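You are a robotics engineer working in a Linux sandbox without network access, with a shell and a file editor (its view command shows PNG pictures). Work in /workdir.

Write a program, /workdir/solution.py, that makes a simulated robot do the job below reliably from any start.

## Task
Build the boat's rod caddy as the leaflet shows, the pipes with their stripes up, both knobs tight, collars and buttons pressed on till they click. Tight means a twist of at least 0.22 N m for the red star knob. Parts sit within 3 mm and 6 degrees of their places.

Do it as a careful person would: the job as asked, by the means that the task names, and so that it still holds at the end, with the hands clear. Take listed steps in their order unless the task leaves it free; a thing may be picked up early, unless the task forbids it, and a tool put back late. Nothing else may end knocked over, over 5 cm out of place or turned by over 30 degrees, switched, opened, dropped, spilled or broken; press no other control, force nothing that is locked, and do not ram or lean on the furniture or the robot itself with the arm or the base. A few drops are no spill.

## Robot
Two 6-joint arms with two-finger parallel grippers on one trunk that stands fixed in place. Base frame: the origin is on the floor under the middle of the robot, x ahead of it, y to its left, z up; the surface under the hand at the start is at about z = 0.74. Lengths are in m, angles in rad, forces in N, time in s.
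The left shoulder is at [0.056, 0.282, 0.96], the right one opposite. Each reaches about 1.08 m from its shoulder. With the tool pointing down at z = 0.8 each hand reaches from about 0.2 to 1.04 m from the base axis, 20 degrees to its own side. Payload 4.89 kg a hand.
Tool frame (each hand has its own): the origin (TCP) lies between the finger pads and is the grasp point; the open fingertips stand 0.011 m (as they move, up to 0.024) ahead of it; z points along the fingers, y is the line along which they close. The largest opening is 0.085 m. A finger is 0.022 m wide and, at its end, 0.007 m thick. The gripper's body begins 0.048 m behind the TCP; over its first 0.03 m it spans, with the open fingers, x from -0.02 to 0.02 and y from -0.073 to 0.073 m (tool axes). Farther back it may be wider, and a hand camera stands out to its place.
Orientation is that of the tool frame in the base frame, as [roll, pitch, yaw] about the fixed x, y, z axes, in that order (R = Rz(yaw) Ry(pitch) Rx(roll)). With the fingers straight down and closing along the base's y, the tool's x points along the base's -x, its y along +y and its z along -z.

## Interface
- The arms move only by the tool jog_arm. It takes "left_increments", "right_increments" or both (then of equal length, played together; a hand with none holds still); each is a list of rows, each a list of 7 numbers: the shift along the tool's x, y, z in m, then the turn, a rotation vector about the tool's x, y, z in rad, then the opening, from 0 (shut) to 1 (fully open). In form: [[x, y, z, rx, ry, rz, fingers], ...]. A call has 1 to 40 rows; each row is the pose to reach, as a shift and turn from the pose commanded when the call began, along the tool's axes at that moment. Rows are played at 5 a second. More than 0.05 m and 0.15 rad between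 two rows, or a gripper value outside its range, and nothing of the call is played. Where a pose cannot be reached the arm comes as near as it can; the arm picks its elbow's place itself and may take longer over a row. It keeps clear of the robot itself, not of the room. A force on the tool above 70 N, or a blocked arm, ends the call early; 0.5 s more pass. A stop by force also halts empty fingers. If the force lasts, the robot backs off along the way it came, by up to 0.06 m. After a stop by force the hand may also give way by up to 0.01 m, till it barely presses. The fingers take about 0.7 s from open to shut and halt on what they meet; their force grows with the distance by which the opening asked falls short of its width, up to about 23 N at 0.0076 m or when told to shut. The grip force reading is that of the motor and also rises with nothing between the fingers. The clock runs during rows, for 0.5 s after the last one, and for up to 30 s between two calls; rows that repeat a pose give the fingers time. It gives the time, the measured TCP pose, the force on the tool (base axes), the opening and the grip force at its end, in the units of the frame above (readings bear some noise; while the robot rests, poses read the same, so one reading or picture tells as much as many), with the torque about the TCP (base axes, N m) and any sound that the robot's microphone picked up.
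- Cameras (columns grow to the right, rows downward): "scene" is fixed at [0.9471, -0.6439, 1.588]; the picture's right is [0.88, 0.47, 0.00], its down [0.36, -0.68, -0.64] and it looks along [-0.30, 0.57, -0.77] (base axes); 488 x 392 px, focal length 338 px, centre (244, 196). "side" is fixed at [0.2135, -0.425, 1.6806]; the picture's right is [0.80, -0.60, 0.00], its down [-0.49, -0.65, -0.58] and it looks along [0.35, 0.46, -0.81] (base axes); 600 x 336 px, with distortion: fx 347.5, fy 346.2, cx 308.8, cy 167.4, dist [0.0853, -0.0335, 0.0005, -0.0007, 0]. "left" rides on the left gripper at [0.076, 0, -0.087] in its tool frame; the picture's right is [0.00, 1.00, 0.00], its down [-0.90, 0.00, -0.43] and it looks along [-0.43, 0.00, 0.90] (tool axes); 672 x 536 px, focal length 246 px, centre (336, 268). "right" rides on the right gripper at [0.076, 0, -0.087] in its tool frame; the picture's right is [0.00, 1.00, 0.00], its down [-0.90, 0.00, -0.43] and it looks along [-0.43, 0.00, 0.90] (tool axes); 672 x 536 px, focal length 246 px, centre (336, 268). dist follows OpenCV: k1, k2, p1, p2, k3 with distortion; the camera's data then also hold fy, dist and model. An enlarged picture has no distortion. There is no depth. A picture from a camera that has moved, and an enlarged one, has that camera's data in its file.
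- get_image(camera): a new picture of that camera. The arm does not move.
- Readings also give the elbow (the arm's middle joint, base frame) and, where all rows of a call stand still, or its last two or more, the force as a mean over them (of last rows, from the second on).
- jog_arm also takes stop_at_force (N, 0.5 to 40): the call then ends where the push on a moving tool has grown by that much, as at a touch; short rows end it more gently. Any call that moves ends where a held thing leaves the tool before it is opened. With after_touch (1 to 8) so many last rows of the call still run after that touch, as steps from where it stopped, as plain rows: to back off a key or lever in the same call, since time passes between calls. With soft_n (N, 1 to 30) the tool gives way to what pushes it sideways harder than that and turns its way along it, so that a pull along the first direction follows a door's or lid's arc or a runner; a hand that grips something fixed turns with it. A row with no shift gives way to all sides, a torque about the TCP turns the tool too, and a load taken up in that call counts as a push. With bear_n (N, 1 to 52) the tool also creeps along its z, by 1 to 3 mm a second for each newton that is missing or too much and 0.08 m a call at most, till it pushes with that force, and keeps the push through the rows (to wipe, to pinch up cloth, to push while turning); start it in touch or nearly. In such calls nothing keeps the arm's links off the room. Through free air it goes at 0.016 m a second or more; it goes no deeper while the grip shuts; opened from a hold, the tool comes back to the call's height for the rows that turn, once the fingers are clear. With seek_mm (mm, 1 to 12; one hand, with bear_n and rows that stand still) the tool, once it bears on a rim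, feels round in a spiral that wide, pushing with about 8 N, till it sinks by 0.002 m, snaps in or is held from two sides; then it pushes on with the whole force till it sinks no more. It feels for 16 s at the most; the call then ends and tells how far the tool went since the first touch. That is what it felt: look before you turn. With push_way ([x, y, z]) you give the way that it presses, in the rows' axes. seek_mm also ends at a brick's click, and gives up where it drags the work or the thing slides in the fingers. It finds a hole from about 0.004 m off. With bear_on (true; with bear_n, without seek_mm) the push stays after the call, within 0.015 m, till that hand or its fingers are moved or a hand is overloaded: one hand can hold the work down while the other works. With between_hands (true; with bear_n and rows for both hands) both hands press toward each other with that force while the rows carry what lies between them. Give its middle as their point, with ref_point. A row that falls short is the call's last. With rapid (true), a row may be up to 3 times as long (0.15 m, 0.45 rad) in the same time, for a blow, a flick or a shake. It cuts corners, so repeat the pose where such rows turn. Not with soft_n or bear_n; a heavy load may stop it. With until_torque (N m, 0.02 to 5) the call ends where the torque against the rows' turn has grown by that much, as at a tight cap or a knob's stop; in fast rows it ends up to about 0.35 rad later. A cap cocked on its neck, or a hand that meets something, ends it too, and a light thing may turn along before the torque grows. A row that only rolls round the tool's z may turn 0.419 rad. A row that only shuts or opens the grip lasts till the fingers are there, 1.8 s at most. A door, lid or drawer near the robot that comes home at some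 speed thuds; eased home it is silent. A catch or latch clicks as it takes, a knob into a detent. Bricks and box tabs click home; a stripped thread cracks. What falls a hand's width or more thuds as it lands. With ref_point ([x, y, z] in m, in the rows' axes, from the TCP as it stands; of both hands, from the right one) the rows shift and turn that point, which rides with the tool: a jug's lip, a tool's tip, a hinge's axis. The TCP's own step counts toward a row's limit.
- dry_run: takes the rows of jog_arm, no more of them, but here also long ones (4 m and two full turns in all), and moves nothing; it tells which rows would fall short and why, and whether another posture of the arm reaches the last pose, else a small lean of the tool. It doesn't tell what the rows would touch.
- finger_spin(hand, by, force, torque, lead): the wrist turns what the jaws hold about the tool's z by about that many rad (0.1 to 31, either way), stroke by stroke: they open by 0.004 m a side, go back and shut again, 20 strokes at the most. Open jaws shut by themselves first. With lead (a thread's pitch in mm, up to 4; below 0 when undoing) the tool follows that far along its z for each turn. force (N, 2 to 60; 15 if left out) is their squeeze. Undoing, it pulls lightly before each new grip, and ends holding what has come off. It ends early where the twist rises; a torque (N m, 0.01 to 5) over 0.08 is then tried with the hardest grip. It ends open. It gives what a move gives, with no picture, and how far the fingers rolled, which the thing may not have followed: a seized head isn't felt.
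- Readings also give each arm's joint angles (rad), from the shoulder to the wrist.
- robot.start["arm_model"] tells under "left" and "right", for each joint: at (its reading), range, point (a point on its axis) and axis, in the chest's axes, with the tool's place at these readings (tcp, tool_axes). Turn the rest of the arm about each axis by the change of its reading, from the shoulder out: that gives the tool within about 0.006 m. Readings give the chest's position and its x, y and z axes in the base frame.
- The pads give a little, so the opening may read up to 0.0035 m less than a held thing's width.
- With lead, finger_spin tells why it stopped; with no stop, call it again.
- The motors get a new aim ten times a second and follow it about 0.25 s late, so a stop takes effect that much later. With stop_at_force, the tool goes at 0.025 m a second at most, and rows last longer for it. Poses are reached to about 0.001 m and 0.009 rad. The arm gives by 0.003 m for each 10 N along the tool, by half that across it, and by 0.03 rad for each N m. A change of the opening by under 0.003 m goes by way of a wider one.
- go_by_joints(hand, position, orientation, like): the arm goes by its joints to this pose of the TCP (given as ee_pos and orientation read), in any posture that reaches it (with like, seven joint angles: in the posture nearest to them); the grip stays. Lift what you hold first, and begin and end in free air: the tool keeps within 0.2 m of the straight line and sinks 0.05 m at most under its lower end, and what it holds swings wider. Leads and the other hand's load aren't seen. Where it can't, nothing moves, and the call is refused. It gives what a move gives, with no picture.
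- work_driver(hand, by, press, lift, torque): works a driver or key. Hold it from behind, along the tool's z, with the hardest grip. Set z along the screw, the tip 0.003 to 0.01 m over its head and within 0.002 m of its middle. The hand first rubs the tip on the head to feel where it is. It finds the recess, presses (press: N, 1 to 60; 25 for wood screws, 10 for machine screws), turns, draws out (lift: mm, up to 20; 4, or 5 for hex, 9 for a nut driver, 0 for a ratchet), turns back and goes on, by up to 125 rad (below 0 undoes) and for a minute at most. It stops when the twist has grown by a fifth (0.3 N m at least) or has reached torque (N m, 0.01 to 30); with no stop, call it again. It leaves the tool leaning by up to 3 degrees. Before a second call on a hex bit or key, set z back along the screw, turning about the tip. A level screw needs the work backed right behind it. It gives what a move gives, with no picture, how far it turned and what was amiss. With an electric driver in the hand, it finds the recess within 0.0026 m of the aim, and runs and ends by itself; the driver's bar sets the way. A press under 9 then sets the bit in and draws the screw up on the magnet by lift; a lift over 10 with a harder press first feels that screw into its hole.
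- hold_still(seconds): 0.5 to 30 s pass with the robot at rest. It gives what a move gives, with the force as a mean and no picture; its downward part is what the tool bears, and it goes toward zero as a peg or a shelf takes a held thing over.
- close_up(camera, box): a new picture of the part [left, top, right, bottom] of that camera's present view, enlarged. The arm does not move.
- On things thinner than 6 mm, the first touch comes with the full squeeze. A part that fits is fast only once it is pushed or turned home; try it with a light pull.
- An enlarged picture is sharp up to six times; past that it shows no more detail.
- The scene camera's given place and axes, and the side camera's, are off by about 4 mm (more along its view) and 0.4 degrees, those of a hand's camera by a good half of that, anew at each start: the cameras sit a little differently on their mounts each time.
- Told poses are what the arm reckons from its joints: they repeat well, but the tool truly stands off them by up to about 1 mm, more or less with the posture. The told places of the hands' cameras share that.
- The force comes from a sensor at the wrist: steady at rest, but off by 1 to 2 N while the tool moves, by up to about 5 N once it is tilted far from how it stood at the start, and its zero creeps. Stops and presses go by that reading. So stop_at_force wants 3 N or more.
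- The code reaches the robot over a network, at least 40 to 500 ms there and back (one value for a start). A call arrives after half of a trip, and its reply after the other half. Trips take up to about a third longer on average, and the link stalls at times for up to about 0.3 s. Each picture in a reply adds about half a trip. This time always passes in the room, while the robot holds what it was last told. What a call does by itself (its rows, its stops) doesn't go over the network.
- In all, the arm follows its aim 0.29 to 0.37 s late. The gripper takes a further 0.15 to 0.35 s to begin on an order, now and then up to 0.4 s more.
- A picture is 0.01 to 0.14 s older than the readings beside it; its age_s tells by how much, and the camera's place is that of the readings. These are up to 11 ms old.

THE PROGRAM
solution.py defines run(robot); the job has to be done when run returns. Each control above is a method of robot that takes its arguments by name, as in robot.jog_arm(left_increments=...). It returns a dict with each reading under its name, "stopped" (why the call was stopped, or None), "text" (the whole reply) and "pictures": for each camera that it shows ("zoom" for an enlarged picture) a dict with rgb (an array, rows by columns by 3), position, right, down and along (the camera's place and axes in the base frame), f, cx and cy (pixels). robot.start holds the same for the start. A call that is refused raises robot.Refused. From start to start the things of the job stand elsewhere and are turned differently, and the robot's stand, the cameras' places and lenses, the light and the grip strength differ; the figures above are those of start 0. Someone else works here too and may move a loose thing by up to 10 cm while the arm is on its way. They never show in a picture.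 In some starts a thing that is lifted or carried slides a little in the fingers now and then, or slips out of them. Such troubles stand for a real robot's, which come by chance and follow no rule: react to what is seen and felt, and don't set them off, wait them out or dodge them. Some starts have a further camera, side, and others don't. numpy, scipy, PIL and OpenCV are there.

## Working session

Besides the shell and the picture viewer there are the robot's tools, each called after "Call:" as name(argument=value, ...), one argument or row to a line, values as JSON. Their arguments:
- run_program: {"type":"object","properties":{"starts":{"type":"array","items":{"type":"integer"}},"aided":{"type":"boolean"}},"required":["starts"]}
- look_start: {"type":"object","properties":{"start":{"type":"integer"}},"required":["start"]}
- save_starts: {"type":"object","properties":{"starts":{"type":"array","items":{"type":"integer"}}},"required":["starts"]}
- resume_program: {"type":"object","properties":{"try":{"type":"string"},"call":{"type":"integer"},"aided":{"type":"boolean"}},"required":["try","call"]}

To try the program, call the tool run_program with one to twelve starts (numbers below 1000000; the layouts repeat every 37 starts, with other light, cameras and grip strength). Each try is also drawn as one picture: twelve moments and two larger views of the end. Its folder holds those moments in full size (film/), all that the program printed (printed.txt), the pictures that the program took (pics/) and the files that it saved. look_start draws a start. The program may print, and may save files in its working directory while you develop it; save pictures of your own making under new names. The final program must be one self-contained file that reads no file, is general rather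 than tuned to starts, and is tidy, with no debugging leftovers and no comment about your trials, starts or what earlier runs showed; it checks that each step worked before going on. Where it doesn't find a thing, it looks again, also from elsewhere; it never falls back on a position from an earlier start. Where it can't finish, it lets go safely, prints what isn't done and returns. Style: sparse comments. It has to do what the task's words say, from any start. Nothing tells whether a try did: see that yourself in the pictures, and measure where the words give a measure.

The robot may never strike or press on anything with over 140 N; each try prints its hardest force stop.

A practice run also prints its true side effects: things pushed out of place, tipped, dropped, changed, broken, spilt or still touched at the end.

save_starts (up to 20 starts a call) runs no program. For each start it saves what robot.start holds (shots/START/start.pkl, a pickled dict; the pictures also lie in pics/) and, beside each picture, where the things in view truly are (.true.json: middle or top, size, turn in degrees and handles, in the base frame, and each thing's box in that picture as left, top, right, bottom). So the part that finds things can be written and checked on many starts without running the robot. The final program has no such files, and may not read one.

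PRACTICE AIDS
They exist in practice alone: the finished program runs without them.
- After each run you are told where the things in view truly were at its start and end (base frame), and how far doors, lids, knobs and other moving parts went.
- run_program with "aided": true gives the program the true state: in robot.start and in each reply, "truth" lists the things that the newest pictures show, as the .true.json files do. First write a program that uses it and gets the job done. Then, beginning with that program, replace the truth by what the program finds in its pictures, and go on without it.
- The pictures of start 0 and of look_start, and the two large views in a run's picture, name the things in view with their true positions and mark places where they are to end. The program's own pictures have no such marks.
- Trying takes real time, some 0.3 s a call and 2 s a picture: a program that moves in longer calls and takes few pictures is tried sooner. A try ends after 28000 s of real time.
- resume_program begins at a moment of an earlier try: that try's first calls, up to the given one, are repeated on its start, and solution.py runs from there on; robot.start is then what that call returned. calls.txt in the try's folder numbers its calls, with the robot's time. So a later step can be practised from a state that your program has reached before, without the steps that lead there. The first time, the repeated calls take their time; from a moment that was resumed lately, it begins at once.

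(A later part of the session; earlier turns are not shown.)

```bash
cd /workdir && cat dev/c_find.py dev/nt.py dev/bench.py
```

```text
# ---------------------------------------------------------------- finding things

PITCH = 0.004
AREA = np.stack(np.meshgrid(np.arange(0.36, 1.36, PITCH), np.arange(-0.62, 0.92, PITCH), indexing='ij'), -1)
BORNE_OUT, LIKELY, CLEAR, BEYOND_DOUBT = 0.35, 0.52, 0.6, 0.85
COUNTS = {'base': 1, 'yoke': 1, 'leaflet': 1, 'pipe': 3, 'sheath': 1, 'lure': 1, 'cup': 3, 'collar': 3,
          'post': 2, 'knob': 2, 'button': 3}
# How far a part leans when it lies on its side.
LYING = {'button': 1.38, 'cup': 1.571, 'post': 1.571, 'knob': -1.571, 'sheath': 1.51, 'lure': 1.49,
         'pipe': 1.571, 'collar': 1.44}


def resting(kind, lean, level=TABLE, roll=0.0):
    """The pose of a thing that rests at the origin, turned about its axis and then leant over."""
    turn = Rotation.from_euler('zy', [roll, lean]).as_matrix()
    points = SHAPES[kind].points @ turn.T
    middle = (points.min(0) + points.max(0)) / 2 if lean else np.zeros(3)
    return frame((-middle[0], -middle[1], level - points[:, 2].min()), turn)


def standing(kind, level=TABLE):
    widest, lean = (0.6, -1.03) if kind == 'leaflet' else (np.pi / 2, 0)
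    step = {'base': 0.04, 'yoke': 0.04, 'leaflet': 0.04, 'sheath': 0.26}.get(kind, np.pi)
    return [upright(0, 0, 0, yaw) @ resting(kind, lean, level) for yaw in np.arange(-widest, widest, step)]


def lying(kind, level=TABLE):
    return [upright(0, 0, 0, yaw) @ resting(kind, LYING[kind], level, roll)
            for yaw in np.arange(0, np.pi, 0.175) for roll in ((0, np.pi / 2) if kind == 'sheath' else (0,))]


def footing(thing):
    """The upright frame under a thing's middle."""
    x, y, _ = apply(thing.pose, np.array([0, 0, thing.shape.height / 2]))
    return upright(x, y, thing.points()[:, 2].min(), heading(thing.pose))


def present_rest(thing):
    """The pose of the thing resting at the origin in the way that it rests now."""
    return shifted(np.linalg.inv(footing(thing)) @ thing.pose, UP * TABLE)


def stands(thing):
    return thing.pose[2, 2] > 0.7


def lies(thing):
    return abs(thing.pose[2, 2]) <= 0.7


class Census:
    """What colours several views show at each place over the table, where nothing known is in the way."""

    def __init__(self, views, known):
        self.views, self.layers = views, {}
        self.pictures = [view.colours.copy() for view in views]
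        for view, picture in zip(views, self.pictures):
            for shape, pose in [(view.hand, view.tool)] + [(thing.shape, thing.pose) for thing in known]:
                for solid in shape.solids:
                    points = apply(pose, solid)
                    if ((points - view.eye) @ view.camera[:3, 2]).min() > 0.005:
                        outline = cv2.convexHull(view.project(points).astype(np.int32))
                        cv2.fillConvexPoly(picture, outline, numbered(['any']))

    def counts(self, z):
        level = round((z - TABLE) / 0.006)
        if level not in self.layers:
            counts = np.zeros((len(COLOURS) + 2, AREA[..., 0].size), np.int16)
            points = np.c_[AREA.reshape(-1, 2), np.full(counts.shape[1], TABLE + 0.006 * level)]
            for view, picture in zip(self.views, self.pictures):
                pixels = view.project(points)
                shown = np.flatnonzero(view.inside(pixels))
                column, row = pixels[shown].round().astype(int).T
                counts[picture[row, column], shown] += 1
                counts[-2, shown] += view.edgy[row, column] & (picture[row, column] < len(COLOURS))
            counts[-1] = counts[:-2].sum(0)
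            self.layers[level] = counts.reshape(-1, *AREA.shape[:2])
        return self.layers[level]

    def cover(self, colours, points):
        """For each place, how much of the points, moved there, lies on one of the colours."""
        wanted = numbered([*colours, 'any'])
        total = sum(np.roll(self.counts(z)[wanted], (-round(x / PITCH), -round(y / PITCH)), (1, 2))
                    for x, y, z in points)
        return total[:-1].sum(0) / (total[-1] + 0.3 * len(points))

    def table(self):
        """How far inside the table's edge each place lies."""
        wood = (self.cover(['table'], [(0, 0, TABLE)]) > 0.55).astype(np.uint8)
        wood = cv2.morphologyEx(wood, cv2.MORPH_OPEN, np.ones((5, 5), np.uint8))
        outlines = cv2.findContours(wood, cv2.RETR_EXTERNAL, cv2.CHAIN_APPROX_SIMPLE)[0]
        top = cv2.fillConvexPoly(0 * wood, cv2.convexHull(max(outlines, key=cv2.contourArea)), 1)
        return (cv2.distanceTransform(top, cv2.DIST_L2, 5) - cv2.distanceTransform(1 - top, cv2.DIST_L2, 5)) * PITCH

    def places(self, kind, rests, area, ground='table'):
        """The poses within an area, best first, at which a thing's colour stands out from the ground around it."""
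        shape, scores = SHAPES[kind], []
        colours = [colour for colour in shape.colours if colour != ground] or shape.colours
        for pose in rests:
            points, skin = apply(pose, shape.points), apply(pose, shape.skin)
            tall = shape.outlined and np.ptp(points[:, 2]) > 0.06
            tiers = np.array_split(skin[np.argsort(skin[:, 2], kind='stable')], 3 if tall else 1)
            score = np.prod([self.cover(colours, tier) for tier in tiers], 0) ** (3 / len(tiers))
            if shape.outlined and shape.lines:
                rim = apply(pose, np.vstack(shape.lines[:2]))
                score *= self.cover(['edge'], rim[::len(rim) // 20 + 1]) ** 3
            halo = layers(around(points, 0.01, 0.03), [points[:, 2].min()])
            scores.append(score * (0.05 + self.cover([ground, 'shade'], halo)))
        border = 0.08 * min(shape.height, np.ptp(points[:, 2])) - 0.005
        best, rest = np.max(scores, 0) * (area > border), np.argmax(scores, 0)
        while best.max() > 0.001:
            at = np.unravel_index(np.argmax(best), best.shape)
            yield shifted(rests[rest[at]], [*AREA[at], 0])
            best[np.linalg.norm(AREA - AREA[at], axis=2) < 0.028] = 0


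def track(views, thing, others, within=0.006, visible=0.1):
    """Fits a resting thing afresh. Returns how well the pictures bear it out, from 0 to 1."""
    far, turn = (within, within / 6), {'knob': (0.63, 0.09), 'sheath': (0.2, 0.05)}.get(thing.kind)
    if lies(thing) or thing.shape.radius > 0.1:
        swing = within / max(thing.shape.radius, thing.shape.height / 2)
        turn = swing, swing / 4
    search(views, [thing], others, footing(thing), grid(far, far, yaw=turn))
    pivot = shifted(footing(thing), UP * np.ptp(thing.points()[:, 2]) / 2)
    tilt = 0.1 if lies(thing) and thing.kind in LYING else 0
    edges = refine(views, [thing], others, pivot, (0.003, 0.003, 0, 0, tilt, 0.05 if turn else 0))
    return edges * min(1, 0.2 + (colour_share(views, thing, others, visible) or 0))


def overlaps(thing, others):
    inner = apply(thing.pose, thing.shape.skin)
    for other in others:
        local = apply(np.linalg.inv(other.pose), inner)
        inside = [(local @ planes[:, :3].T + planes[:, 3]).max(1) < 0 for planes in other.shape.planes]
        if np.any(inside, 0).mean() > 0.05:
            return True
    return False


def turned_over(thing):
    """The thing with its two ends swapped."""
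    if lies(thing) or thing.kind not in LYING:
        return Thing(thing.kind, move_about(footing(thing), np.r_[0, 0, 0, 0, 0, np.pi]) @ thing.pose)
    return Thing(thing.kind, footing(thing) @ resting(thing.kind, np.pi * stands(thing), 0))


def evidence(views, thing, others, within=0.006):
    """Like `track` in the views that show most of the thing, making up for what a distant view loses of fine rims."""
    others = [other for other in others if other is not thing]
    best = sorted(views, key=lambda view: -len(view.edges(thing, others)[0]))[:6]
    quality = track(best, thing, others, within, 0.5) * (1.25 if thing.kind in ('cup', 'collar', 'button') else 1)
    if stands(thing) or thing.kind not in LYING:
        return quality
    # A part on its head has few edges to be checked by, so it gives way to any other clear finding.
    return min(0.85 * quality, 1 if lies(thing) else CLEAR + 0.01)


def trials(views, kind, poses, known):
    """For each pose, how well a thing fits near it, and that thing."""
    for pose in itertools.islice(poses, 16):
        things = [Thing(kind, pose)]
        if kind in ('base', 'yoke') or lies(things[0]) and kind in LYING:
            things.append(turned_over(things[0]))
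        for thing in things:
            if not overlaps(thing, known):
                quality = evidence(views, thing, known, 0.01)
                if not overlaps(thing, known):
                    yield quality, thing


def best_of(candidates, count, least=BORNE_OUT):
    """The likeliest things that leave each other room. Takes no more candidates once these are beyond doubt."""
    tried, found = [], []
    for candidate in candidates:
        tried.append(candidate)
        found = []
        for quality, thing in sorted(tried, key=lambda trial: -trial[0]):
            if quality > least and len(found) < count and not overlaps(thing, [other for _, other in found]):
                found.append((quality, thing))
        if len(found) == count and found[-1][0] > BEYOND_DOUBT:
            break
    DEBUG(found, tried) #DBG
    return [thing for _, thing in found]


def on_table(views, table, kind, known):
    """Candidates for a thing that stands on the table; a tall one may have the leaflet behind it."""
    yield from trials(views, kind, Census(views, known).places(kind, standing(kind), table), known)
    if kind in LYING and SHAPES[kind].height > 0.06:
        census = Census(views, [thing for thing in known if thing.kind != 'leaflet'])
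        yield from trials(views, kind, itertools.islice(census.places(kind, standing(kind), table), 8), known)


def fallen(views, table, kind, known):
    """Candidates for a part that has fallen, on the table or on one of the boards."""
    for board in [None] + [thing for thing in known if thing.kind in ('base', 'yoke')]:
        level, area, ground = TABLE, np.minimum(table, 1.13 - np.linalg.norm(AREA, axis=2)), 'table'
        if board:
            plate, local = board.shape.solids[0], (AREA - board.pose[:2, 3]) @ board.pose[:2, :2]
            level, ground = apply(board.pose, plate)[:, 2].max(), 'pale'
            area = np.all(abs(local) < plate.max(0)[:2], 2) - 0.5
        census = Census(views, [thing for thing in known if thing is not board])
        groups = [standing(kind, level)] if board else []
        if kind in LYING:
            groups += [lying(kind, level), [turned_over(Thing(kind, pose)).pose for pose in standing(kind, level)]]
        for rests in groups:
            yield from trials(views, kind, itertools.islice(census.places(kind, rests, area, ground), 6), known)


def rests_otherwise(view, thing, others):
    """The thing resting in another way, if a close view bears that out better."""
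    others, kind = [other for other in others if other is not thing], thing.kind

    def support(guess):
        return (track([view], guess, others) - 0.5) * len(view.edges(guess, others)[0])

    own, guesses = support(thing), [turned_over(thing)]
    if thing.shape.height < 0.04 and track([view], thing, others) < BEYOND_DOUBT:
        rests = standing(kind, 0) + lying(kind, 0)[::2]
        guesses = [Thing(kind, footing(thing) @ rest) for rest in rests]
        guesses += [turned_over(guess) for guess in guesses]
        guesses = [guess for guess in guesses if guess.pose[:3, 2] @ thing.pose[:3, 2] < 0.97]
    supports = [support(guess) for guess in guesses]
    DEBUG2(thing, [own, max(supports), guesses[np.argmax(supports)].pose[2, 2]]) #DBG
    return guesses[np.argmax(supports)] if max(supports) > max(own + 7, 0) else None


def changed(view, things, loose, table):
    """Whether a loose thing has left its place in the view, or one that is not known stands near the hand."""
    for thing in loose:
        share = colour_share([view], thing, things, 0.35 if thing.kind == 'pipe' else 0.1)
        if share is not None and share < 0.2:
            return True
    near = (np.linalg.norm(AREA - view.tool[:2, 3], axis=2) < 0.17) & (table > 0.015)
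    points = np.c_[AREA[near], np.full(near.sum(), TABLE)]
    colours = np.zeros(near.shape, np.uint8)
    colours[near] = view.colours_at(points) * view.sees(points, things, 4 * MM)
    return any(cv2.erode(np.isin(colours, numbered(names.split())).astype(np.uint8), np.ones((size, size))).any()
               for names, size in (('pale black', 4), ('blue green yellow orange red', 2)))


def calibrate(arms_views, boards):
    """Fits how the cameras sit on the hands, together with the boards' places. Returns the mounts."""
    starts = [board.pose for board in boards]
    count = 6 * len(arms_views)
    spread = np.r_[np.tile([0.002] * 3 + [0.004] * 3, len(arms_views)), np.tile([0.01, 0.01, 0.05], len(boards))]

    def arrange(x):
        for views, mount in zip(arms_views, (x * spread)[:count].reshape(-1, 6)):
            for view in views:
                view.remount(mount)
        for board, start, (a, b, turn) in zip(boards, starts, (x * spread)[count:].reshape(-1, 3)):
            board.pose = nudged(start, np.r_[a, b, 0, 0, 0, turn])

    x = np.zeros(len(spread))
    for reach in (6, 4, 3, 2, 1.5):
        matches = [(view, board, np.linalg.inv(board.pose), match_edges(view, [board], boards, reach))
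                   for views in arms_views for view in views for board in boards]

        def residuals(x):
            arrange(x)
            errors = np.concatenate([misfit(view, match, board.pose @ back) for view, board, back, match in matches])
            return np.r_[softened(errors, reach / 3), x]

        x = least_squares(residuals, x, max_nfev=6).x
        arrange(x)
    return (x * spread)[:count].reshape(-1, 6)
exec(open('/workdir/dev/dv.py').read())
import json
from PIL import Image
def notes(run): return pickle.load(open(f'/workdir/runs/{run}/notes.pkl','rb'))
def pics(run):
    c=sorted(glob.glob(f'/workdir/runs/{run}/pics/*zoom*.png'),key=lambda f:int(os.path.basename(f).split('_')[0]))
    calls=[int(l.split()[0]) for l in open(f'/workdir/runs/{run}/calls.txt') if 'close_up' in l]
    return dict(zip(calls[-len(c):],c))
def nview(run,e,table=None):
    rgb=np.array(Image.open(pics(run)[e['n']]).convert('RGB')); c=e['cam']
    v=View(dict(rgb=rgb,position=c[:3,3],right=c[:3,0],down=c[:3,1],along=c[:3,2],f=e['f'],cx=e['centre'][0]+.5,cy=e['centre'][1]+.5),e['tool'],e['opening']); v.raw=rgb
    if table is not None: v.name_colours(table)
    return v,[Thing(*t) for t in e['things']]
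def raw(run,n,gam=0.7): return (255*(np.array(Image.open(pics(run)[n]).convert('RGB'))/255.)**gam).astype(np.uint8)
def save(ims,name,cols=3):
    h=max(i.shape[0] for i in ims); w=max(i.shape[1] for i in ims); rows=-(-len(ims)//cols)
    o=np.zeros((rows*h,min(cols,len(ims))*w,3),np.uint8)
    for k,i in enumerate(ims): o[k//cols*h:k//cols*h+i.shape[0],k%cols*w:k%cols*w+i.shape[1]]=i
    Image.fromarray(o).save(f'/workdir/{name}')
import re
CAM=frame((0.076,0,-0.087),Rotation.from_matrix(np.array([[0,1,0],[-0.9,0,-0.4347],[-0.4347,0,0.9]]).T).as_matrix())
def state(run,n=None):
    ns=sorted(int(f.split('_')[-1][:-4]) for f in glob.glob(f'/workdir/runs/{run}/state_*.pkl'))
    n=max([k for k in ns if n is None or k<=n] or ns[:1]); return pickle.load(open(f'/workdir/runs/{run}/state_{n}.pkl','rb'))
def tview(run,n):
    st=state(run); f=pics(run)[n]; j=json.load(open(f.replace('.png','.json'))); j['rgb']=np.array(Image.open(f).convert('RGB'))
    tr=[l for l in open(f'/workdir/runs/{run}/trace.txt') if int(l.split()[0])<=n]; a=0 if 'left' in tr[-1] else 1
    w=[float(re.search(r' w([0-9.]+)',l)[1]) for l in tr if ' jog_arm '+'lr'[a] in l][-1]
    v=View(j,np.eye(4),w,st['arms'][a][2]); v.tool=v.told@np.linalg.inv(CAM); v.raw=j['rgb']; v.name_colours(st['arms'][a][3]); v.n=n; return v
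def things_at(run,n): return [Thing(*t) for t in [e for e in notes(run) if e['n']<=n][-1]['things']]
class Fake:
    start={h+k:v for h in('left','right') for k,v in(('_ee_pos',[.5,0,1]),('_orientation',[3.14,0,3.14]),('_grip_width',.085))}
say=note=lambda *a,**k:0
def job_at(run,n):
    st=state(run,n); job=Job(Fake()); job.things=[Thing(*t) for t in st['things']]; job.table=st['table']; job.busy=job.arms[st['busy']]
    job.fitted={Slot(*k):job.things[i] for k,i in st['fitted'].items()}; return job
def survey_views(run):
    n0=int([l for l in open(f'/workdir/runs/{run}/log.txt') if 'mounts' in l][0].split()[0][1:])
    return [tview(run,n) for n in sorted(pics(run)) if n<=n0]
for _k in list(SHAPES): SHAPES['x'+_k]=SHAPES[_k]
exec(open('/workdir/dev/nt.py').read())
import time
from collections import defaultdict
runs=sorted(glob.glob('/workdir/runs/019_*'))+sorted(glob.glob('/workdir/runs/016_*'))
R=defaultdict(lambda:defaultdict(list)); t0=time.time()
kinds=sys.argv[2].split(',') if len(sys.argv)>2 else [k for k in COUNTS if k in GRIPS and k!='yoke']
for r in runs:
    r=os.path.basename(r); vs=survey_views(r); job=job_at(r,0); truth=list(job.things)
    if r=='019_start12': truth=[t for t in truth if t.kind!='pipe']+[Thing('pipe',upright(*xy,TABLE)) for xy in [(0.606, 0.262),(0.559, 0.492),(0.961,0.482)]]
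    for name,sub in (('all',vs),('L',vs[:3]),('R',vs[6:9])):
        if name not in sys.argv[1]: continue
        for kind in kinds:
            order=list(COUNTS); known=[t for t in truth if (order.index(t.kind)<order.index(kind) if name=='all' else t.kind!=kind)]
            mine=[t for t in truth if t.kind==kind and (name=='all' or (t.pose[1,3]>0.05)==(name=='L'))]
            got={}; false=[0]
            for i,(q,t) in enumerate(on_table(sub,job.table,kind,known)):
                m=[k for k,u in enumerate(truth) if u.kind==kind and apart(u.pose,t.pose)<0.008]
                if m:
                    if q>got.get(m[0],(0,0))[0]+.03: got[m[0]]=(q,i)
                else: false.append(q)
            for u in mine:
                q,i=got.get(truth.index(u),(0,99)); R[name][kind].append((q,i,max(false),r[-7:],u.pose[:2,3]))
for name in R:
    for kind,v in R[name].items():
        q=np.sort([x[0] for x in v]); print(name,kind,'true',q[:5],'med %.2f'%np.median(q),'rank',sorted(x[1] for x in v)[-4:],'false',np.sort(list({x[2] for x in v}))[::-1][:3],[x[3:] for x in v if x[0]<.4])
print(time.time()-t0)
```

```bash
cd /workdir && cat dev/d_arm.py dev/e_plan.py
```

```text
# ---------------------------------------------------------------- arms
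# A stance is a tool pose as (x, y, z, yaw, lean, bank): the fingers lean about their closing line, and it banks.

ROLL_LIMIT = 2.97
ROOMY = 0.04
MARGINS = (0.025, 0.014, 0.006)
ABOVE_ALL = TABLE + 0.215
NO_LOAD = np.zeros((0, 4))


def poses_of(stances):
    stances = np.atleast_2d(stances)
    poses = np.tile(np.eye(4), (len(stances), 1, 1))
    turns = Rotation.from_euler('ZYX', stances[:, 3:] * [1, -1, 1]).as_matrix()
    poses[:, :3, :3], poses[:, :3, 3] = turns @ DOWN, stances[:, :3]
    return poses


def stance_of(pose):
    return np.r_[pose[:3, 3], Rotation.from_matrix(pose[:3, :3] @ DOWN).as_euler('ZYX') * [1, -1, 1]]


def raised(stance, by):
    return stance + np.array([0, 0, by, 0, 0, 0])


def posture(hub, poses):
    """For each tool pose: the reach to spare, the last joint's angle, and balls along wrist and forearm."""
    along = poses[:, :3, 2]
    wrist = poses[:, :3, 3] - 0.242 * along
    x, y, _ = (wrist - hub).T
    inward = 0.134 * np.sign(hub[1])
    swing = np.arctan2(y, x) + np.arcsin(np.clip(inward / np.hypot(x, y), -1, 1))
    out = np.c_[np.cos(swing), np.sin(swing), 0 * swing]
    across = np.cross(UP, out)
    link = np.cross(across, along)
    sine = np.linalg.norm(link, axis=1)
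    link /= np.maximum(sine, 1e-6)[:, None]
    knee = wrist + 0.1 * link
    end = knee + inward * across
    span = np.linalg.norm(end - hub, axis=1)
    rise = np.arcsin((end - hub)[:, 2] / span) + np.arccos(np.clip((span ** 2 + 0.027) / (0.85 * span), -1, 1))
    elbow = hub + 0.425 * (np.cos(rise)[:, None] * out + np.sin(rise)[:, None] * UP)
    x_axis = poses[:, :3, 0]
    roll = np.arctan2((np.cross(link, x_axis) * along).sum(1), (link * x_axis).sum(1))
    off_forearm = (along * across).sum(1) * np.sign(inward) < 0.83
    spare = np.where((abs(roll) < ROLL_LIMIT) & (sine > 0.4) & off_forearm & (span > 0.25), 0.815 - span, -1)
    centres = [wrist, wrist - 0.035 * along, wrist + 0.05 * link, knee, knee + 0.035 * link, (knee + end) / 2]
    centres += [end + share * (elbow - end) for share in (0, 0.15, 0.3, 0.5, 0.75)]
    return spare, roll, np.concatenate([np.stack(centres, 1), np.full((len(poses), len(centres), 1), 0.06)], 2)


def carried(part, in_hand):
    return np.c_[apply(in_hand, part.shape.balls[:, :3]), part.shape.balls[:, 3]]


def clearance(balls, things):
    """How near, up to ROOMY, each row of balls comes to each thing or what is under it, and to the table."""
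    flat = balls.reshape(-1, 4)
    table = np.full((len(things) + 1, len(flat)), ROOMY)
    table[-1] = np.minimum(flat[:, 2] - TABLE - flat[:, 3], ROOMY)
    for gaps, thing in zip(table, things):
        points = thing.points()
        reach = flat[:, 3:] + ROOMY
        near = np.flatnonzero(np.all(flat[:, :3] - reach < points.max(0), 1)
                              & np.all(flat[:, :2] + reach > points.min(0)[:2], 1))
        local = apply(np.linalg.inv(thing.pose), flat[near, :3])
        for planes in thing.shape.planes if len(near) else ():
            planes = planes[planes[:, :3] @ thing.pose[2, :3] > -0.5]
            gaps[near] = np.minimum(gaps[near], (local @ planes[:, :3].T + planes[:, 3]).max(1) - flat[near, 3])
    return table.reshape(-1, *balls.shape[:2]).min(2).T


def legs(waypoints, stride, eased=True):
    """Stances along the waypoints, no more than a stride and a row's turn apart."""
    stances = [waypoints[0]]
    for a, b in zip(waypoints, waypoints[1:]):
        yaw, lean, bank = abs(b - a)[3:]
        rows = max(np.linalg.norm((b - a)[:3]) / stride, np.hypot(yaw + bank, lean) / 0.14)
        if rows > 1e-3:
            steps = np.ones(int(rows) + 1)
            if eased and rows > 0.5:
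                steps = np.r_[0.5, steps[:int(np.ceil(rows)) - 1], 0.5]
            stances += [a + (b - a) * share for share in np.cumsum(steps) / steps.sum()]
    return np.array(stances)


class Arm:
    def __init__(self, robot, name):
        self.robot, self.name, self.reading = robot, name, robot.start
        self.side = 1 if name == 'left' else -1
        self.hub = np.array([0.06, 0.42 * self.side, 0.96])
        self.aim, self.asked, self.mount = self.pose, WIDEST, np.zeros(6)
        self.held = self.in_hand = self.width = self.gape = self.origin = self.table_colour = None
        self.clicked = False

    def read(self, what):
        return np.array(self.reading[f'{self.name}_{what}'])

    @property
    def pose(self):
        return frame(self.read('ee_pos'), Rotation.from_euler('xyz', self.read('orientation')).as_matrix())

    @property
    def opening(self):
        return float(self.read('grip_width'))

    @property
    def roll(self):
        return posture(self.hub, self.aim[None])[1][0]

    def hear(self, reply):
        self.clicked |= any(line.startswith('heard') and 'snap' in line for line in reply['text'].split('\n'))
        return reply

    def look(self, box):
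        picture = self.hear(self.robot.close_up(camera=self.name, box=list(box)))['pictures']['zoom']
        view = View(picture, self.pose, self.opening, self.mount)
        view.n = self.robot.n #DBG
        if self.table_colour is not None:
            view.name_colours(self.table_colour)
        return view

    def play(self, poses, **options):
        """Runs through the poses, five a second. Returns whether the tool got to the last."""
        for first in range(0, len(poses), 40):
            rows, turn = [], np.zeros(3)
            for pose in poses[first:first + 40]:
                step = step_between(self.aim, pose)
                if np.linalg.norm(step[3:] - turn) > np.pi:
                    step[3:] *= 1 - 2 * np.pi / np.linalg.norm(step[3:])
                turn = step[3:]
                rows.append([*step.tolist(), float(self.asked / WIDEST)])
            try:
                self.reading = self.hear(self.robot.jog_arm(**{f'{self.name}_increments': rows}, **options))
            except self.robot.Refused as refusal:
                raise Trouble(f'a move was refused: {refusal}') from refusal
            arrived = not self.reading['stopped'] and np.linalg.norm((self.pose - pose)[:3, 3]) < 0.012
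            self.aim = pose if arrived else self.pose
            if self.held:
                self.held.pose = self.pose @ self.in_hand
                if self.opening < self.width - 0.005:
                    lost, self.held = self.held, None
                    raise Trouble(f'the {lost.kind} left the fingers')
            if not arrived:
                return False
        return True

    def line(self, goal, stride=0.03):
        """Poses from the present aim straight to the goal."""
        move, turn = (goal - self.aim)[:3, 3], step_between(self.aim, goal)[3:]
        rows = int(max(np.linalg.norm(move) / stride, np.linalg.norm(turn) / 0.14)) + 1
        return [shifted(nudged(self.aim, np.r_[0, 0, 0, turn * share]), move * share)
                for share in np.arange(1, rows + 1) / rows]

    def settle(self, goal, within=0.4 * MM, tries=3):
        """Brings the measured pose to the goal, in free air."""
        for _ in range(tries):
            self.aim = self.pose
            self.play(self.line(goal) + [goal])
            error = step_between(self.pose, goal)
            if np.linalg.norm(error[:3]) < within and np.linalg.norm(error[3:]) < 10 * within:
                break

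    def creep(self, goal, force=6):
        """Goes slowly to the goal. Returns whether it got there without meeting anything."""
        return self.play(self.line(goal, 0.005) + [goal], stop_at_force=force)

    def turn(self, by, step=0.41, **options):
        rows = int(abs(by) / step) + 1
        return self.play([spun(self.aim, by * row / rows) for row in range(1, rows + 1)], **options)

    def fingers(self, opening):
        self.asked = min(opening, WIDEST)
        self.play([self.aim] * 2)

    def room(self, poses, things, opening, load=NO_LOAD):
        """The reach to spare and the clearances at each pose."""
        spare, _, links = posture(self.hub, poses)
        balls = np.vstack([hand_balls(opening), load])
        placed = np.tile(balls, (len(poses), 1, 1))
        placed[..., :3] = np.einsum('pij,nj->pni', poses[:, :3, :3], balls[:, :3]) + poses[:, None, :3, 3]
        gaps = np.full((len(poses), len(things) + 1), -1.0)
        if (spare > 0).any():
            gaps[spare > 0] = clearance(np.concatenate([placed, links], 1)[spare > 0], things)
        return spare, gaps

    def towards(self, spot):
        """The spot, or the place on the way to it that is still in easy reach."""
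        out = spot - self.hub[:2]
        return self.hub[:2] + out * min(1, 0.8 / np.linalg.norm(out))

    def within_limits(self, stance):
        """The stance itself, or the nearest that is within the arm's limits."""
        inward, turn = np.r_[0.03 * (self.hub - stance[:3])[:2], 0, 0, 0, 0], np.array([0, 0, 0, 0.3, 0, 0])
        near = [stance + size * step for size in np.linspace(0, 1, 11) for step in (inward, turn, -turn)]
        return near[np.argmax(posture(self.hub, poses_of(near))[0] > 0)]

    def ceiling(self, stance):
        """How far the tool can rise from the stance."""
        stance, rises = self.within_limits(stance), np.arange(0, 0.5, 0.005)
        spare = posture(self.hub, poses_of([raised(stance, rise) for rise in rises]))[0]
        return rises[max(np.argmax(np.r_[spare, -1] < 0) - 1, 0)]

    def is_free(self, way, things, opening, load, margin):
        poses = poses_of(legs(way, 0.012, eased=False))
        return posture(self.hub, poses)[0].min() > 0 and self.room(poses, things, opening, load)[1].min() > margin

    def route(self, start, goal, things, opening, load, floor=0.0, margins=MARGINS):
        """Waypoints to the goal: straight up, across with room to spare, straight down."""
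        goal = np.array(goal, float)
        rolls = posture(self.hub, poses_of([start, goal]))[1]
        turn = rolls[0] - rolls[1]
        goal[3] = start[3] + turn + wrap(goal[3] - start[3] - turn)
        ends = [(self.within_limits(end), self.ceiling(end)) for end in (start, goal)]
        levels = np.arange(max(min(start[2], goal[2]), floor), 1.26, 0.015)
        dice = np.random.default_rng(0)

        def over(level):
            return [raised(end, np.clip(level - end[2], 0, most)) for end, most in ends]

        def detour(size):
            level = dice.choice(levels)
            a, b = over(level)
            middle = [a + (b - a) * share for share in np.sort(dice.uniform(-0.2, 1.2, 2).clip(0, 1))]
            for point in middle:
                point[:2] += size * (dice.normal(0, 0.1, 2) + dice.uniform(0, 0.3) * (self.hub - point[:3])[:2])
                point[2] = level
            return [a, *middle, b]

        for margin in margins:
            for way in itertools.chain(map(over, levels), map(detour, np.linspace(0.2, 1, 150))):
                if self.is_free(way, things, opening, load, margin):
                    return [start, *way, goal]
        return None

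    def kept_low(self, way, things, load):
        """The way, with as much of its first stretch across as is free brought down near the table."""
        start, first, second = way[:3]
        options = itertools.product(np.arange(start[2] + 0.02, first[2] - 0.03, 0.02), np.arange(0.3, 0.95, 0.1))
        for level, share in sorted(options, key=lambda option: (option[0] - first[2]) * option[1]):
            climb = first + (second - first) * share
            low = [raised(point, level - point[2]) for point in (first, climb)] + [climb]
            if self.is_free(low, things, self.opening, load, MARGINS[0]):
                return [start, *low, *way[2:]]
        return way

    def travel(self, goal, things, floor=0.0, low=False):
        load = carried(self.held, self.in_hand) if self.held else NO_LOAD
        things, opening = [thing for thing in things if thing is not self.held], max(self.asked, self.opening)
        way = self.route(stance_of(self.pose), goal, things, opening, load, floor, MARGINS + (0.001,))
        if way is None:
            raise Trouble(f'the {self.name} arm finds no free way')
        if low:
            way = self.kept_low(way, things, load)
        self.aim = self.pose
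        wary = min(way[-2][2], ABOVE_ALL) > way[-1][2] + 0.005
        if wary:
            way[-1] = raised(way[-1], min(way[-2][2], ABOVE_ALL) - way[-1][2])
        poses = list(poses_of(legs(way, 0.026 if self.held else 0.045)))
        if not self.play(poses + poses[-1:]) or wary and not self.creep(poses_of(goal)[0]):
            raise Trouble(f'the {self.name} arm was stopped on its way')


# ---------------------------------------------------------------- planning grips

# In mm: the width that the jaws read; the least height of the fingertips; from where to where the pads bear;
# where along its axis a fallen part is taken.
Grip = namedtuple('Grip', 'width tips low high fallen')
GRIPS = {'button': Grip(19.6, 6, 11, 18, [11.5]), 'cup': Grip(49.2, 14.5, 15, 28, [14]),
         'post': Grip(23.6, 52, 52, 85, [48, 20, 72]), 'yoke': Grip(37.2, 1.5, 2, 12, []),
         'knob': Grip(36, 3.5, 4, 15, [9]), 'sheath': Grip(32, 67.5, 68, 80, [71, 45, 14]),
         'lure': Grip(52, 62.5, 63, 73, [26, 66]), 'pipe': Grip(42, 114, 114, 155, [90, 50, 130]),
         'collar': Grip(53.6, 7, 22, 27, [17])}
LEANS = np.radians([0, 8, -8, 16, -16, 24, -24, 32, -32, 40, -40, 48, -48, -56, -63])
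BANKS = (0, 0.25, -0.25, 0.45, -0.45)
PAD = np.array(list(itertools.product(np.linspace(-11, 11, 12), np.linspace(-37, 0, 19)))) * MM
ALL_ROUND = np.arange(24) * np.pi / 12
HOVER = 0.014

# A hold is a tool pose in the part's frame, with the jaws' width and their opening before they shut;
# `turn` is the one about its axis that the part is taken to have.
Hold = namedtuple('Hold', 'tool width gape turn')
Place = namedtuple('Place', 'poses drop lean')
Plan = namedtuple('Plan', 'cost arm part hold goal')


def like_turns(kind):
    """The turns about its axis that leave a part as it is."""
    return {'yoke': [0], 'sheath': [0, np.pi], 'knob': np.arange(5) * 0.4 * np.pi}.get(kind, ALL_ROUND)


def nearest_turn(kind, wanted, pose):
    """The turn about its axis that leaves a part as it is and brings it nearest to a pose."""
    turn, turns = heading(wanted) - heading(pose), like_turns(kind)
    return turn if turns is ALL_ROUND else min(turns, key=lambda like: abs(wrap(like - turn)))


def holds(part):
    """The ways to grip a part that stands."""
    grip, kind = GRIPS[part.kind], part.kind
    sides = [(0, grip.width)] + {'yoke': [(np.pi, grip.width)], 'knob': [(np.pi, grip.width)],
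                                 'sheath': [(np.pi / 2, 46)]}.get(kind, [])
    centre = apply(part.pose, np.array([0, WEB if kind == 'yoke' else 0, (grip.low + grip.high) / 2]) * MM)
    tips, low, high = part.pose[2, 3] + np.array([grip.tips, grip.low, grip.high]) * MM
    for (side, width), lean in itertools.product(sides, LEANS[abs(LEANS) < (0.45 if kind == 'yoke' else 1)]):
        across, along = PAD[:, 0], PAD[:, 1] + fingertip(width * MM)
        out = along * np.sin(lean) - across * np.cos(lean)
        up = -across * np.sin(lean) - along * np.cos(lean)
        z = tips - up.min()
        ahead = out[(z + up >= low) & (z + up <= high)].mean()
        for turn in like_turns(kind):
            pose = spun(part.pose, turn)
            yaw = heading(pose) + side
            tool = poses_of([*(centre[:2] - ahead * np.array([np.cos(yaw), np.sin(yaw)])), z, yaw, lean, 0])[0]
            yield Hold(np.linalg.inv(pose) @ tool, width * MM, (58 if kind == 'yoke' else width + 13) * MM, turn)


def fallen_holds(part, at):
    """The ways to grip a fallen part. From a slant, a quarter turn of the hand brings it nearer to standing."""
    shape, floor = part.shape, footing(part)[2, 3]
    solid = next(solid for solid in shape.solids if solid[:, 2].max() >= at)

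    def hold(turn, tips, width, gape):
        """Takes the fingertips as deep past the part's middle as the ground allows, now and once it is turned."""
        room = min(tips[2, 3] - floor - abs(tips[2, 1]) * (gape / 2 + 0.0075), at, shape.radius)
        deep = np.clip((room - 0.002 - 0.011 * abs(tips[2, 0])) / -tips[2, 2], 0.001, 0.012)
        tool = nudged(tips, np.r_[0, 0, deep - fingertip(width), 0, 0, 0])
        return Hold(np.linalg.inv(spun(part.pose, turn)) @ tool, width, gape, turn)

    for turn in BANKS if lies(part) else like_turns(part.kind):
        level = part.pose if lies(part) else spun(part.pose, turn)
        yaw = np.arctan2(level[1, 2], level[0, 2]) if lies(part) else heading(level)
        across = np.array([-np.sin(yaw), np.cos(yaw), 0]) @ level[:3, :3]
        width = np.ptp(solid @ across)
        gape = np.ptp(apply(upright(0, 0, 0, -turn * lies(part)), shape.points) @ across) + 0.013
        for side, lean in itertools.product((0, np.pi), LEANS):
            tips = poses_of([*apply(level, UP * at), yaw + side, lean, 0])[0]
            yield hold(turn, spun(part.pose, turn) @ np.linalg.inv(level) @ tips, width, gape)
            if lies(part) and turn == 0 and shape.height < 0.04:
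                tips = poses_of([*apply(level, UP * shape.height / 2), yaw + side + np.pi / 2, lean, 0])[0]
                yield hold(turn, tips, shape.height, shape.height + 0.017)


def awkwardness(arm, tools, rise, things, opening):
    """The cost of working at each tool pose and straight above it; infinite where that can't be done."""
    lifted, top = tools.copy(), tools.copy()
    lifted[:, 2, 3] += 4 * MM
    top[:, 2, 3] += rise
    spare, gaps = arm.room(lifted, things, opening)
    spare = np.minimum(spare, posture(arm.hub, top)[0])
    crowding = ((0.006 / np.maximum(gaps, MM)) ** 2 - (0.006 / ROOMY) ** 2)[:, :-1].sum(1)
    cost = 2 * (1 + tools[:, 2, 2]) + crowding + 0.5 * (0.01 / (abs(spare) + 0.01)) ** 2
    cost += 0.03 * abs(posture(arm.hub, tools)[1])
    return np.where((spare > 0.001) & (gaps.min(1) > 0.003), cost, np.inf)


def makeshifts(part, hold):
    """A hold with the jaws less open and set off to either side, for where room is short."""
    pose = spun(part.pose, hold.turn)
    tool = pose @ hold.tool
    for offset in (0, 0.007, -0.007):
        aside = shifted(tool, offset * np.cross(tool[:3, 1], UP))
        yield hold._replace(tool=np.linalg.inv(pose) @ aside, gape=hold.gape - 0.004)


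def pickups(arm, part, things, any_way=False):
    """For each different hold on a part, the best turn of it and its cost."""
    if stands(part):
        ways = [(0, hold) for hold in holds(part)]
    else:
        ways = [(k, hold) for k, at in enumerate(GRIPS[part.kind].fallen) for hold in fallen_holds(part, at * MM)]
    if any_way and part.kind != 'yoke':
        ways += [(extra + 3, other) for extra, hold in ways for other in makeshifts(part, hold)]
    things, best = [thing for thing in things if thing is not part or part.kind != 'yoke'], {}
    for gape in {round(hold.gape, 3) for _, hold in ways}:
        extras, some = zip(*[(extra, hold) for extra, hold in ways if round(hold.gape, 3) == gape])
        tools = np.array([spun(part.pose, hold.turn) @ hold.tool for hold in some])
        for cost, hold in zip(awkwardness(arm, tools, 0.06, things, gape) + extras, some):
            key = tuple(hold.tool.round(3).ravel())
            if cost < best.get(key, [np.inf])[0]:
                best[key] = cost, hold
    return sorted(best.values(), key=lambda pick: pick[0])


def plans(arm, part, picks, place, things):
    """Plans by which an arm takes a part to a place."""
    things, found = [thing for thing in things if thing is not part], []
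    for cost, hold in picks:
        if len(found) > 12 and cost > min(plan.cost for plan in found):
            break
        tools = np.array(place.poses) @ hold.tool
        if -tools[0, 2, 2] > np.cos(place.lean) - 1e-3:
            costs = awkwardness(arm, tools, place.drop + HOVER, things, hold.width + 0.009)
            costs += 3 * (1 + tools[:, 2, 2])
            if costs.min() < np.inf:
                found.append(Plan(cost + costs.min(), arm, part, hold, place.poses[np.argmin(costs)]))
    return found


def has_way(plan, place, things):
    """Whether the part can be carried as planned."""
    start = stance_of(spun(plan.part.pose, plan.hold.turn) @ plan.hold.tool)
    goal = raised(stance_of(plan.goal @ plan.hold.tool), place.drop + HOVER)
    others = [thing for thing in things if thing is not plan.part]
    load = carried(plan.part, np.linalg.inv(plan.hold.tool))
    return plan.arm.route(start, goal, others, plan.hold.width, load) is not None
```

```bash
cd /workdir && sed -n 1,310p dev/f_job.py
```

```text
# ---------------------------------------------------------------- the job

# In the base's frame, in mm: where the foot of each part ends, and the height at which it meets its seat.
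Slot = namedtuple('Slot', 'kind x y z entry')
STEPS = [[Slot('button', x, y, BASE_TOP, PIN_TOP) for x, y in PINS],
         [Slot('cup', 0, y, BASE_TOP - 12, BASE_TOP) for y in SOCKETS],
         [Slot('post', 0, y, BASE_TOP, STUD_TOP) for y in STUDS],
         [Slot('yoke', 0, 0, YOKE_SEAT, STUD_TOP)],
         [Slot('knob', 0, y, YOKE_TOP, STUD_TOP) for y in STUDS],
         [Slot('sheath', 0, SHEATH_HOLE, YOKE_TOP - 66, YOKE_TOP)],
         [Slot('lure', 0, LURE_HOLE, YOKE_TOP - 61, YOKE_TOP)],
         [Slot('pipe', 0, y, PIPE_FOOT, YOKE_TOP) for y in SOCKETS],
         [Slot('collar', 0, y, PIPE_FOOT + 150, PIPE_FOOT + 165) for y in SOCKETS]]
FAR_BOX, NEAR_BOX, WHOLE_BOX = (84, 0, 588, 402), (126, 85, 546, 420), (0, 0, 672, 536)
SURVEY_Y = {'left': (0.62, 0.38, 0.14), 'right': (-0.38, -0.16, 0.04)}
FEELING = [np.zeros(2)] + [r * np.array([np.cos(a), np.sin(a)]) for r, n in ((0.001, 4), (0.002, 7))
                           for a in np.arange(n) * 2 * np.pi / n]
THREAD_LEAD = 1.25 * MM
TIGHT, TIGHT_ENOUGH = 0.32, 0.26


def box_for(kind):
    return WHOLE_BOX if kind == 'yoke' else NEAR_BOX


class Bench:
    """What is known of the table, and the ways of looking at it."""

    def __init__(self, robot):
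        self.arms = [Arm(robot, 'left'), Arm(robot, 'right')]
        self.things, self.fitted = [], {}
        self.table = self.busy = None

    def the(self, kind):
        return next((thing for thing in self.things if thing.kind == kind), None)

    def loose(self, kind=None):
        return [thing for thing in self.things if thing.kind in GRIPS and kind in (None, thing.kind)
                and thing not in self.fitted.values() and all(thing is not arm.held for arm in self.arms)]

    def lacking(self):
        counts = {kind: count - sum(thing.kind == kind for thing in self.things) for kind, count in COUNTS.items()}
        return {kind: count for kind, count in counts.items() if count > 0}

    def open_slots(self):
        """The empty slots of the first step that is not done."""
        return next((slots for step in STEPS if (slots := [slot for slot in step if slot not in self.fitted])), [])

    def seat(self, slot):
        return self.the('base').pose @ upright(slot.x * MM, slot.y * MM, slot.z * MM)

    def park(self, arm):
        arm.travel([0.45, 0.58 * arm.side, 1.15, 0, 0, 0], self.things, 1.1)

    def use(self, arm):
        """Takes the other arm out of this one's way."""
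        if self.busy is not arm:
            self.park(next(other for other in self.arms if other is not arm))
            self.busy = arm

    def go(self, arm, stance, floor=0.97):
        self.use(arm)
        arm.travel(stance, self.things, floor, low=bool(arm.held) and not self.lacking())

    def overview(self, arm, x=0.7):
        arm.asked, views = WIDEST, []
        for y in sorted(SURVEY_Y[arm.name], key=lambda y: abs(y - arm.pose[1, 3])):
            self.go(arm, [x, y, 1.17, 0, 0.1, 0], 1.1)
            views.append(arm.look(FAR_BOX))
        if arm.table_colour is None:
            points = layers(AREA[65:160:3, 80:300:3].reshape(-1, 2), [TABLE])
            arm.table_colour = np.median(np.vstack(
                [view.sample(view.rgb, view.project(points[view.sees(points, [])])) for view in views]), 0)
            for view in views:
                view.name_colours(arm.table_colour)
        return views

    def find_boards(self, views):
        self.table, self.things = Census(views, []).table(), []
        for kind in ('base', 'yoke'):
            self.things += best_of(on_table(views, self.table, kind, self.things), 1)
        return self.the('base')

    def survey(self):
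        """Finds the base, fits the cameras' mounts on it and finds everything else."""
        if self.things: return #DBG
        seen = []
        for arm in self.arms:
            views = self.overview(arm)
            for x in (0.62, 0.78):
                if not self.the('base') and not self.find_boards(views):
                    views += self.overview(arm, x)
            if not self.the('base') and not self.find_boards(views):
                raise Trouble('the base is not to be seen')
            spot = arm.towards(self.the('base').pose[:2, 3] + [0, 0.1 * arm.side])
            for yaw in (-0.5, 0.7, 1.9):
                self.go(arm, [*spot, 1.02, -arm.side * yaw, 0, 0], 1.02)
                views.append(arm.look(FAR_BOX))
            seen.append(views)
        for _ in range(2):
            for arm, mount in zip(self.arms, calibrate(seen, self.things)):
                arm.mount = mount
            if not self.find_boards(sum(seen, [])):
                raise Trouble('the base is not to be seen')
        say('mounts', *[a.mount * 1e3 for a in self.arms]) #DBG
        if not self.take_stock(sum(seen, []), CLEAR):
            self.look_again([])

    def take_stock(self, views, least, mishap=False):
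        """Drops the loose things that the views gainsay and seeks what is lacking. Returns whether all is known."""
        for thing in self.loose():
            if colour_share(views, thing, self.things) is not None:
                if evidence(views, thing, self.things) < LIKELY:
                    say('gone', thing.kind, thing.pose[:3, 3]) #DBG
                    self.things.remove(thing)
        for kind, count in self.lacking().items():
            candidates = [on_table(views, self.table, kind, self.things)]
            if mishap and kind in GRIPS:
                candidates += [(self.in_slot(views, Thing(kind, self.seat(slot)), slot)
                                for slot in self.open_slots() if slot.kind == kind),
                               fallen(views, self.table, kind, self.things)]
            needed = any(slot.kind == kind for slot in self.open_slots())
            self.things += best_of(itertools.chain(*candidates), count, least if needed else max(least, CLEAR))
        say('lacking', self.lacking()) #DBG
        return not self.lacking()

    def look_again(self, views):
        """Looks over the table, from more and more places, till everything is found."""
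        near, far = sorted(self.arms, key=lambda arm: arm is not self.busy)
        for arm, x, least in ((near, 0.72, CLEAR), (far, 0.72, CLEAR), (far, 0.58, LIKELY),
                              (near, 0.58, BORNE_OUT)):
            views = views + self.overview(arm, x)
            if not self.locate_caddy(views, 0.012):
                self.seek_caddy(views)
            if self.take_stock(views, least, mishap=True):
                return

    def move_caddy(self, pose):
        move = pose @ np.linalg.inv(self.the('base').pose)
        for thing in [self.the('base'), *self.fitted.values()]:
            thing.pose = move @ thing.pose

    def locate_caddy(self, views, within=0.005):
        """Fits the base, with all that is on it, to the views."""
        base = self.the('base')
        before = upright(*base.pose[:2, 3], TABLE, heading(base.pose))
        for steps in (grid((0.001, 0.0005), (0.001, 0.0005)),
                      grid((within, within / 8), (within, within / 8), yaw=(within * 5, within / 1.5))):
            self.move_caddy(before)
            caddy = [base, *self.fitted.values()]
            guides = [Thing(thing.kind, thing.pose) for thing in caddy if thing.kind in ('base', 'yoke', 'cup', 'button')]
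            others = guides + [thing for thing in self.things
                               if thing not in caddy or thing.kind not in ('base', 'yoke', 'cup', 'button')]
            search(views, guides, others, before, steps)
            quality = refine(views, guides, others, guides[0].pose, (0.002, 0.002, 0.0005, 0, 0, 0.01))
            if quality > 0.7:
                break
        if quality > 0.45:
            self.move_caddy(guides[0].pose)
        note(views[-1], 'caddy', self, q=quality, d=step_between(before, base.pose) * 1e3) #DBG
        return quality > 0.45

    def seek_caddy(self, views):
        before = self.the('base').pose
        for pose in itertools.islice(Census(views, self.loose()).places('base', standing('base'), self.table), 8):
            self.move_caddy(spun(pose, np.pi * (abs(wrap(heading(pose) - heading(before))) > np.pi / 2)))
            if self.locate_caddy(views, 0.02):
                return
        self.move_caddy(before)

    def in_slot(self, views, part, slot):
        """Fits a part in or right over its slot. Returns how well the views bear it out, and the part."""
        seat, drop = self.seat(slot), (slot.entry - slot.z) * MM
        seat = spun(seat, nearest_turn(slot.kind, part.pose, seat))
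        turn = 0 if like_turns(slot.kind) is ALL_ROUND else 0.01
        for low, high in ((-0.003, 0.003), (0.003, drop + 0.003)):
            part.pose = shifted(seat, UP * (low + high) / 2)
            search(views, [part], self.things, part.pose,
                   grid((0.0005, 0.0005), (0.0005, 0.0005), ((high - low) / 2, 0.0005),
                        yaw=(0.63, 0.07) if slot.kind == 'knob' else None))
            quality = refine(views, [part], self.things, part.pose, (0.0003, 0.0003, 0.002, 0.005, 0.005, turn))
            if quality > CLEAR:
                break
        return quality * min(1, 0.5 + (colour_share(views, part, self.things, 0) or 0)), part


class Job(Bench):
    def __init__(self, robot):
        super().__init__(robot)
        self.troubles = self.surprises = 0
        self.dice = np.random.default_rng(0)

    # ------------------------------------------------------------ planning

    def place_of(self, slot):
        return Place([spun(self.seat(slot), turn) for turn in like_turns(slot.kind)],
                     (slot.entry - slot.z) * MM, 0 if slot.kind == 'knob' else 0.45)

    def best_plan(self, options, place, things):
        """The cheapest plan whose way is free; after troubles, others get a chance too."""
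        for plan in sorted(options, key=lambda plan: plan.cost + max(self.troubles - 1, 0) * self.dice.random())[:6]:
            if has_way(plan, place, things):
                return plan
        return None

    def choose(self, slots):
        """A part, a slot and a plan to fill it, such that the other parts of the kind fit the other slots best."""
        parts = self.loose(slots[0].kind)
        if not parts:
            raise Trouble(f'no {slots[0].kind} is to be seen')
        options = {pair: [] for pair in itertools.product(parts, slots)}
        for part, arm in itertools.product(filter(stands, parts), self.arms):
            picks = pickups(arm, part, self.things)
            for slot in slots:
                options[part, slot] += plans(arm, part, picks, self.place_of(slot), self.things)

        def cost(pair):
            if apart(pair[0].pose, self.seat(pair[1])) < 0.01:
                return -8
            return min([plan.cost + 0.3 * (plan.arm is not self.busy) for plan in options[pair]] + [8])

        pairs = min((list(zip(parts, order)) for order in itertools.permutations(slots)),
                    key=lambda pairs: sum(map(cost, pairs)))
        for part, slot in sorted(pairs, key=cost):
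            if not stands(part) or footing(part)[2, 3] > TABLE + 0.005:
                return part, slot, self.best_plan(options[part, slot], self.place_of(slot), self.things)
        for part, slot in sorted(pairs, key=cost):
            if plan := self.best_plan(options[part, slot], self.place_of(slot), self.things):
                return part, slot, plan
        return *min(pairs, key=cost), None

    def free_places(self, part, rest, near):
        """Places at roomy spots on the table, the nearest first, for a part that is to rest in the given way."""
        radius = np.hypot(*apply(rest, part.shape.points)[:, :2].T).max()
        spots = AREA[::8, ::8][self.table[::8, ::8] > radius + 0.04]
        balls = np.c_[spots, np.tile([TABLE + 0.005, radius], (len(spots), 1))]
        room = clearance(balls[:, None], [thing for thing in self.things if thing is not part])[:, :-1].min(1)
        spots, room = spots[room > 0.025], room[room > 0.025]
        cost = np.linalg.norm(spots - near, axis=1) + 5 * (ROOMY - room) + np.maximum(spots[:, 0] - 0.75, 0)
        while cost.min(initial=np.inf) < np.inf:
            spot = spots[np.argmin(cost)]
            cost[np.linalg.norm(spots - spot, axis=1) < 0.06] = np.inf
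            for yaws in [ALL_ROUND] if rest[2, 2] > 0.7 else ALL_ROUND[::3, None]:
                yield Place([upright(*spot, 0, yaw) @ rest for yaw in yaws], 0, 1.15)

    def moves(self, part, rest, near, things):
        """Plans that set a part down on the table, the nearest first."""
        picks = [(arm, pickups(arm, part, things, any_way=True)) for arm in self.arms]
        count = (25 if rest[2, 2] > 0.7 else 100) * any(some for _, some in picks)
        for place in itertools.islice(self.free_places(part, rest, near), count):
            options = [plan for arm, some in picks for plan in plans(arm, part, some, place, things)]
            if plan := self.best_plan(options, place, things):
                yield plan

    def is_handy(self, part, slot, things):
        """Whether a part that stands can be fitted from where it is, or one that lies can be stood up."""
        if not stands(part):
            return any(self.moves(part, resting(part.kind, 0), footing(part)[:2, 3], things))
        return any(plans(arm, part, pickups(arm, part, things), self.place_of(slot), things) for arm in self.arms)

    def ways_out(self, part, slot):
        """Plans that stand a part up or bring it to where it is handier, then such as move aside what is near."""
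        seat, here, on_foot = self.seat(slot), footing(part), resting(part.kind, 0)

        def after(plan):
            moved = Thing(part.kind, plan.goal)
            return moved, slot, [moved if thing is part else thing for thing in self.things]

        def distance(pose):
            return min(apart(pose, here), apart(pose, seat))

        if stands(part):
            yield from (plan for plan in self.moves(part, on_foot, seat[:2, 3], self.things)
                        if self.is_handy(*after(plan)))
        else:
            on_side = present_rest(part) if lies(part) else resting(part.kind, LYING[part.kind])
            if lies(part):
                yield from self.moves(part, on_foot, here[:2, 3], self.things)
            yield from (plan for plan in self.moves(part, on_side, here[:2, 3], self.things)
                        if self.is_handy(*after(plan)))
        for other in sorted(self.loose(), key=lambda other: distance(other.pose)):
            if other is not part and other.kind != 'yoke' and distance(other.pose) < 0.15:
                yield from (plan for plan in self.moves(other, present_rest(other), other.pose[:2, 3], self.things)
                            if distance(plan.goal) > 0.17)

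    def make_way(self, part, slot):
        plan = next(self.ways_out(part, slot), None)
        if plan is None:
            raise Trouble(f'the {part.kind} can not be reached')
        say('relocate', plan.part.kind, round(plan.part.pose[2, 2], 1), round(plan.goal[2, 2], 1), plan.part.pose[:2, 3], plan.goal[:2, 3], plan.arm.name, plan.cost) #DBG
        if self.pick(plan):
            self.set_down(plan.arm, plan.goal)

    # ------------------------------------------------------------ handling

    def clear_of(self, part, stance, by):
        """The stance raised till the fingertips are well above the part, as far as the arm reaches."""
        rise = part.points()[:, 2].max() + by + 0.027 - stance[2]
        return raised(stance, min(max(rise, 0.03), self.busy.ceiling(stance)))

    def wary_look(self, arm, box):
        view = arm.look(box)
        if self.surprises < 2 and changed(view, self.things, self.loose(), self.table):
            note(view, 'changed', self) #DBG
            raise Surprise('something has been moved')
        return view

    def pick(self, plan):
```

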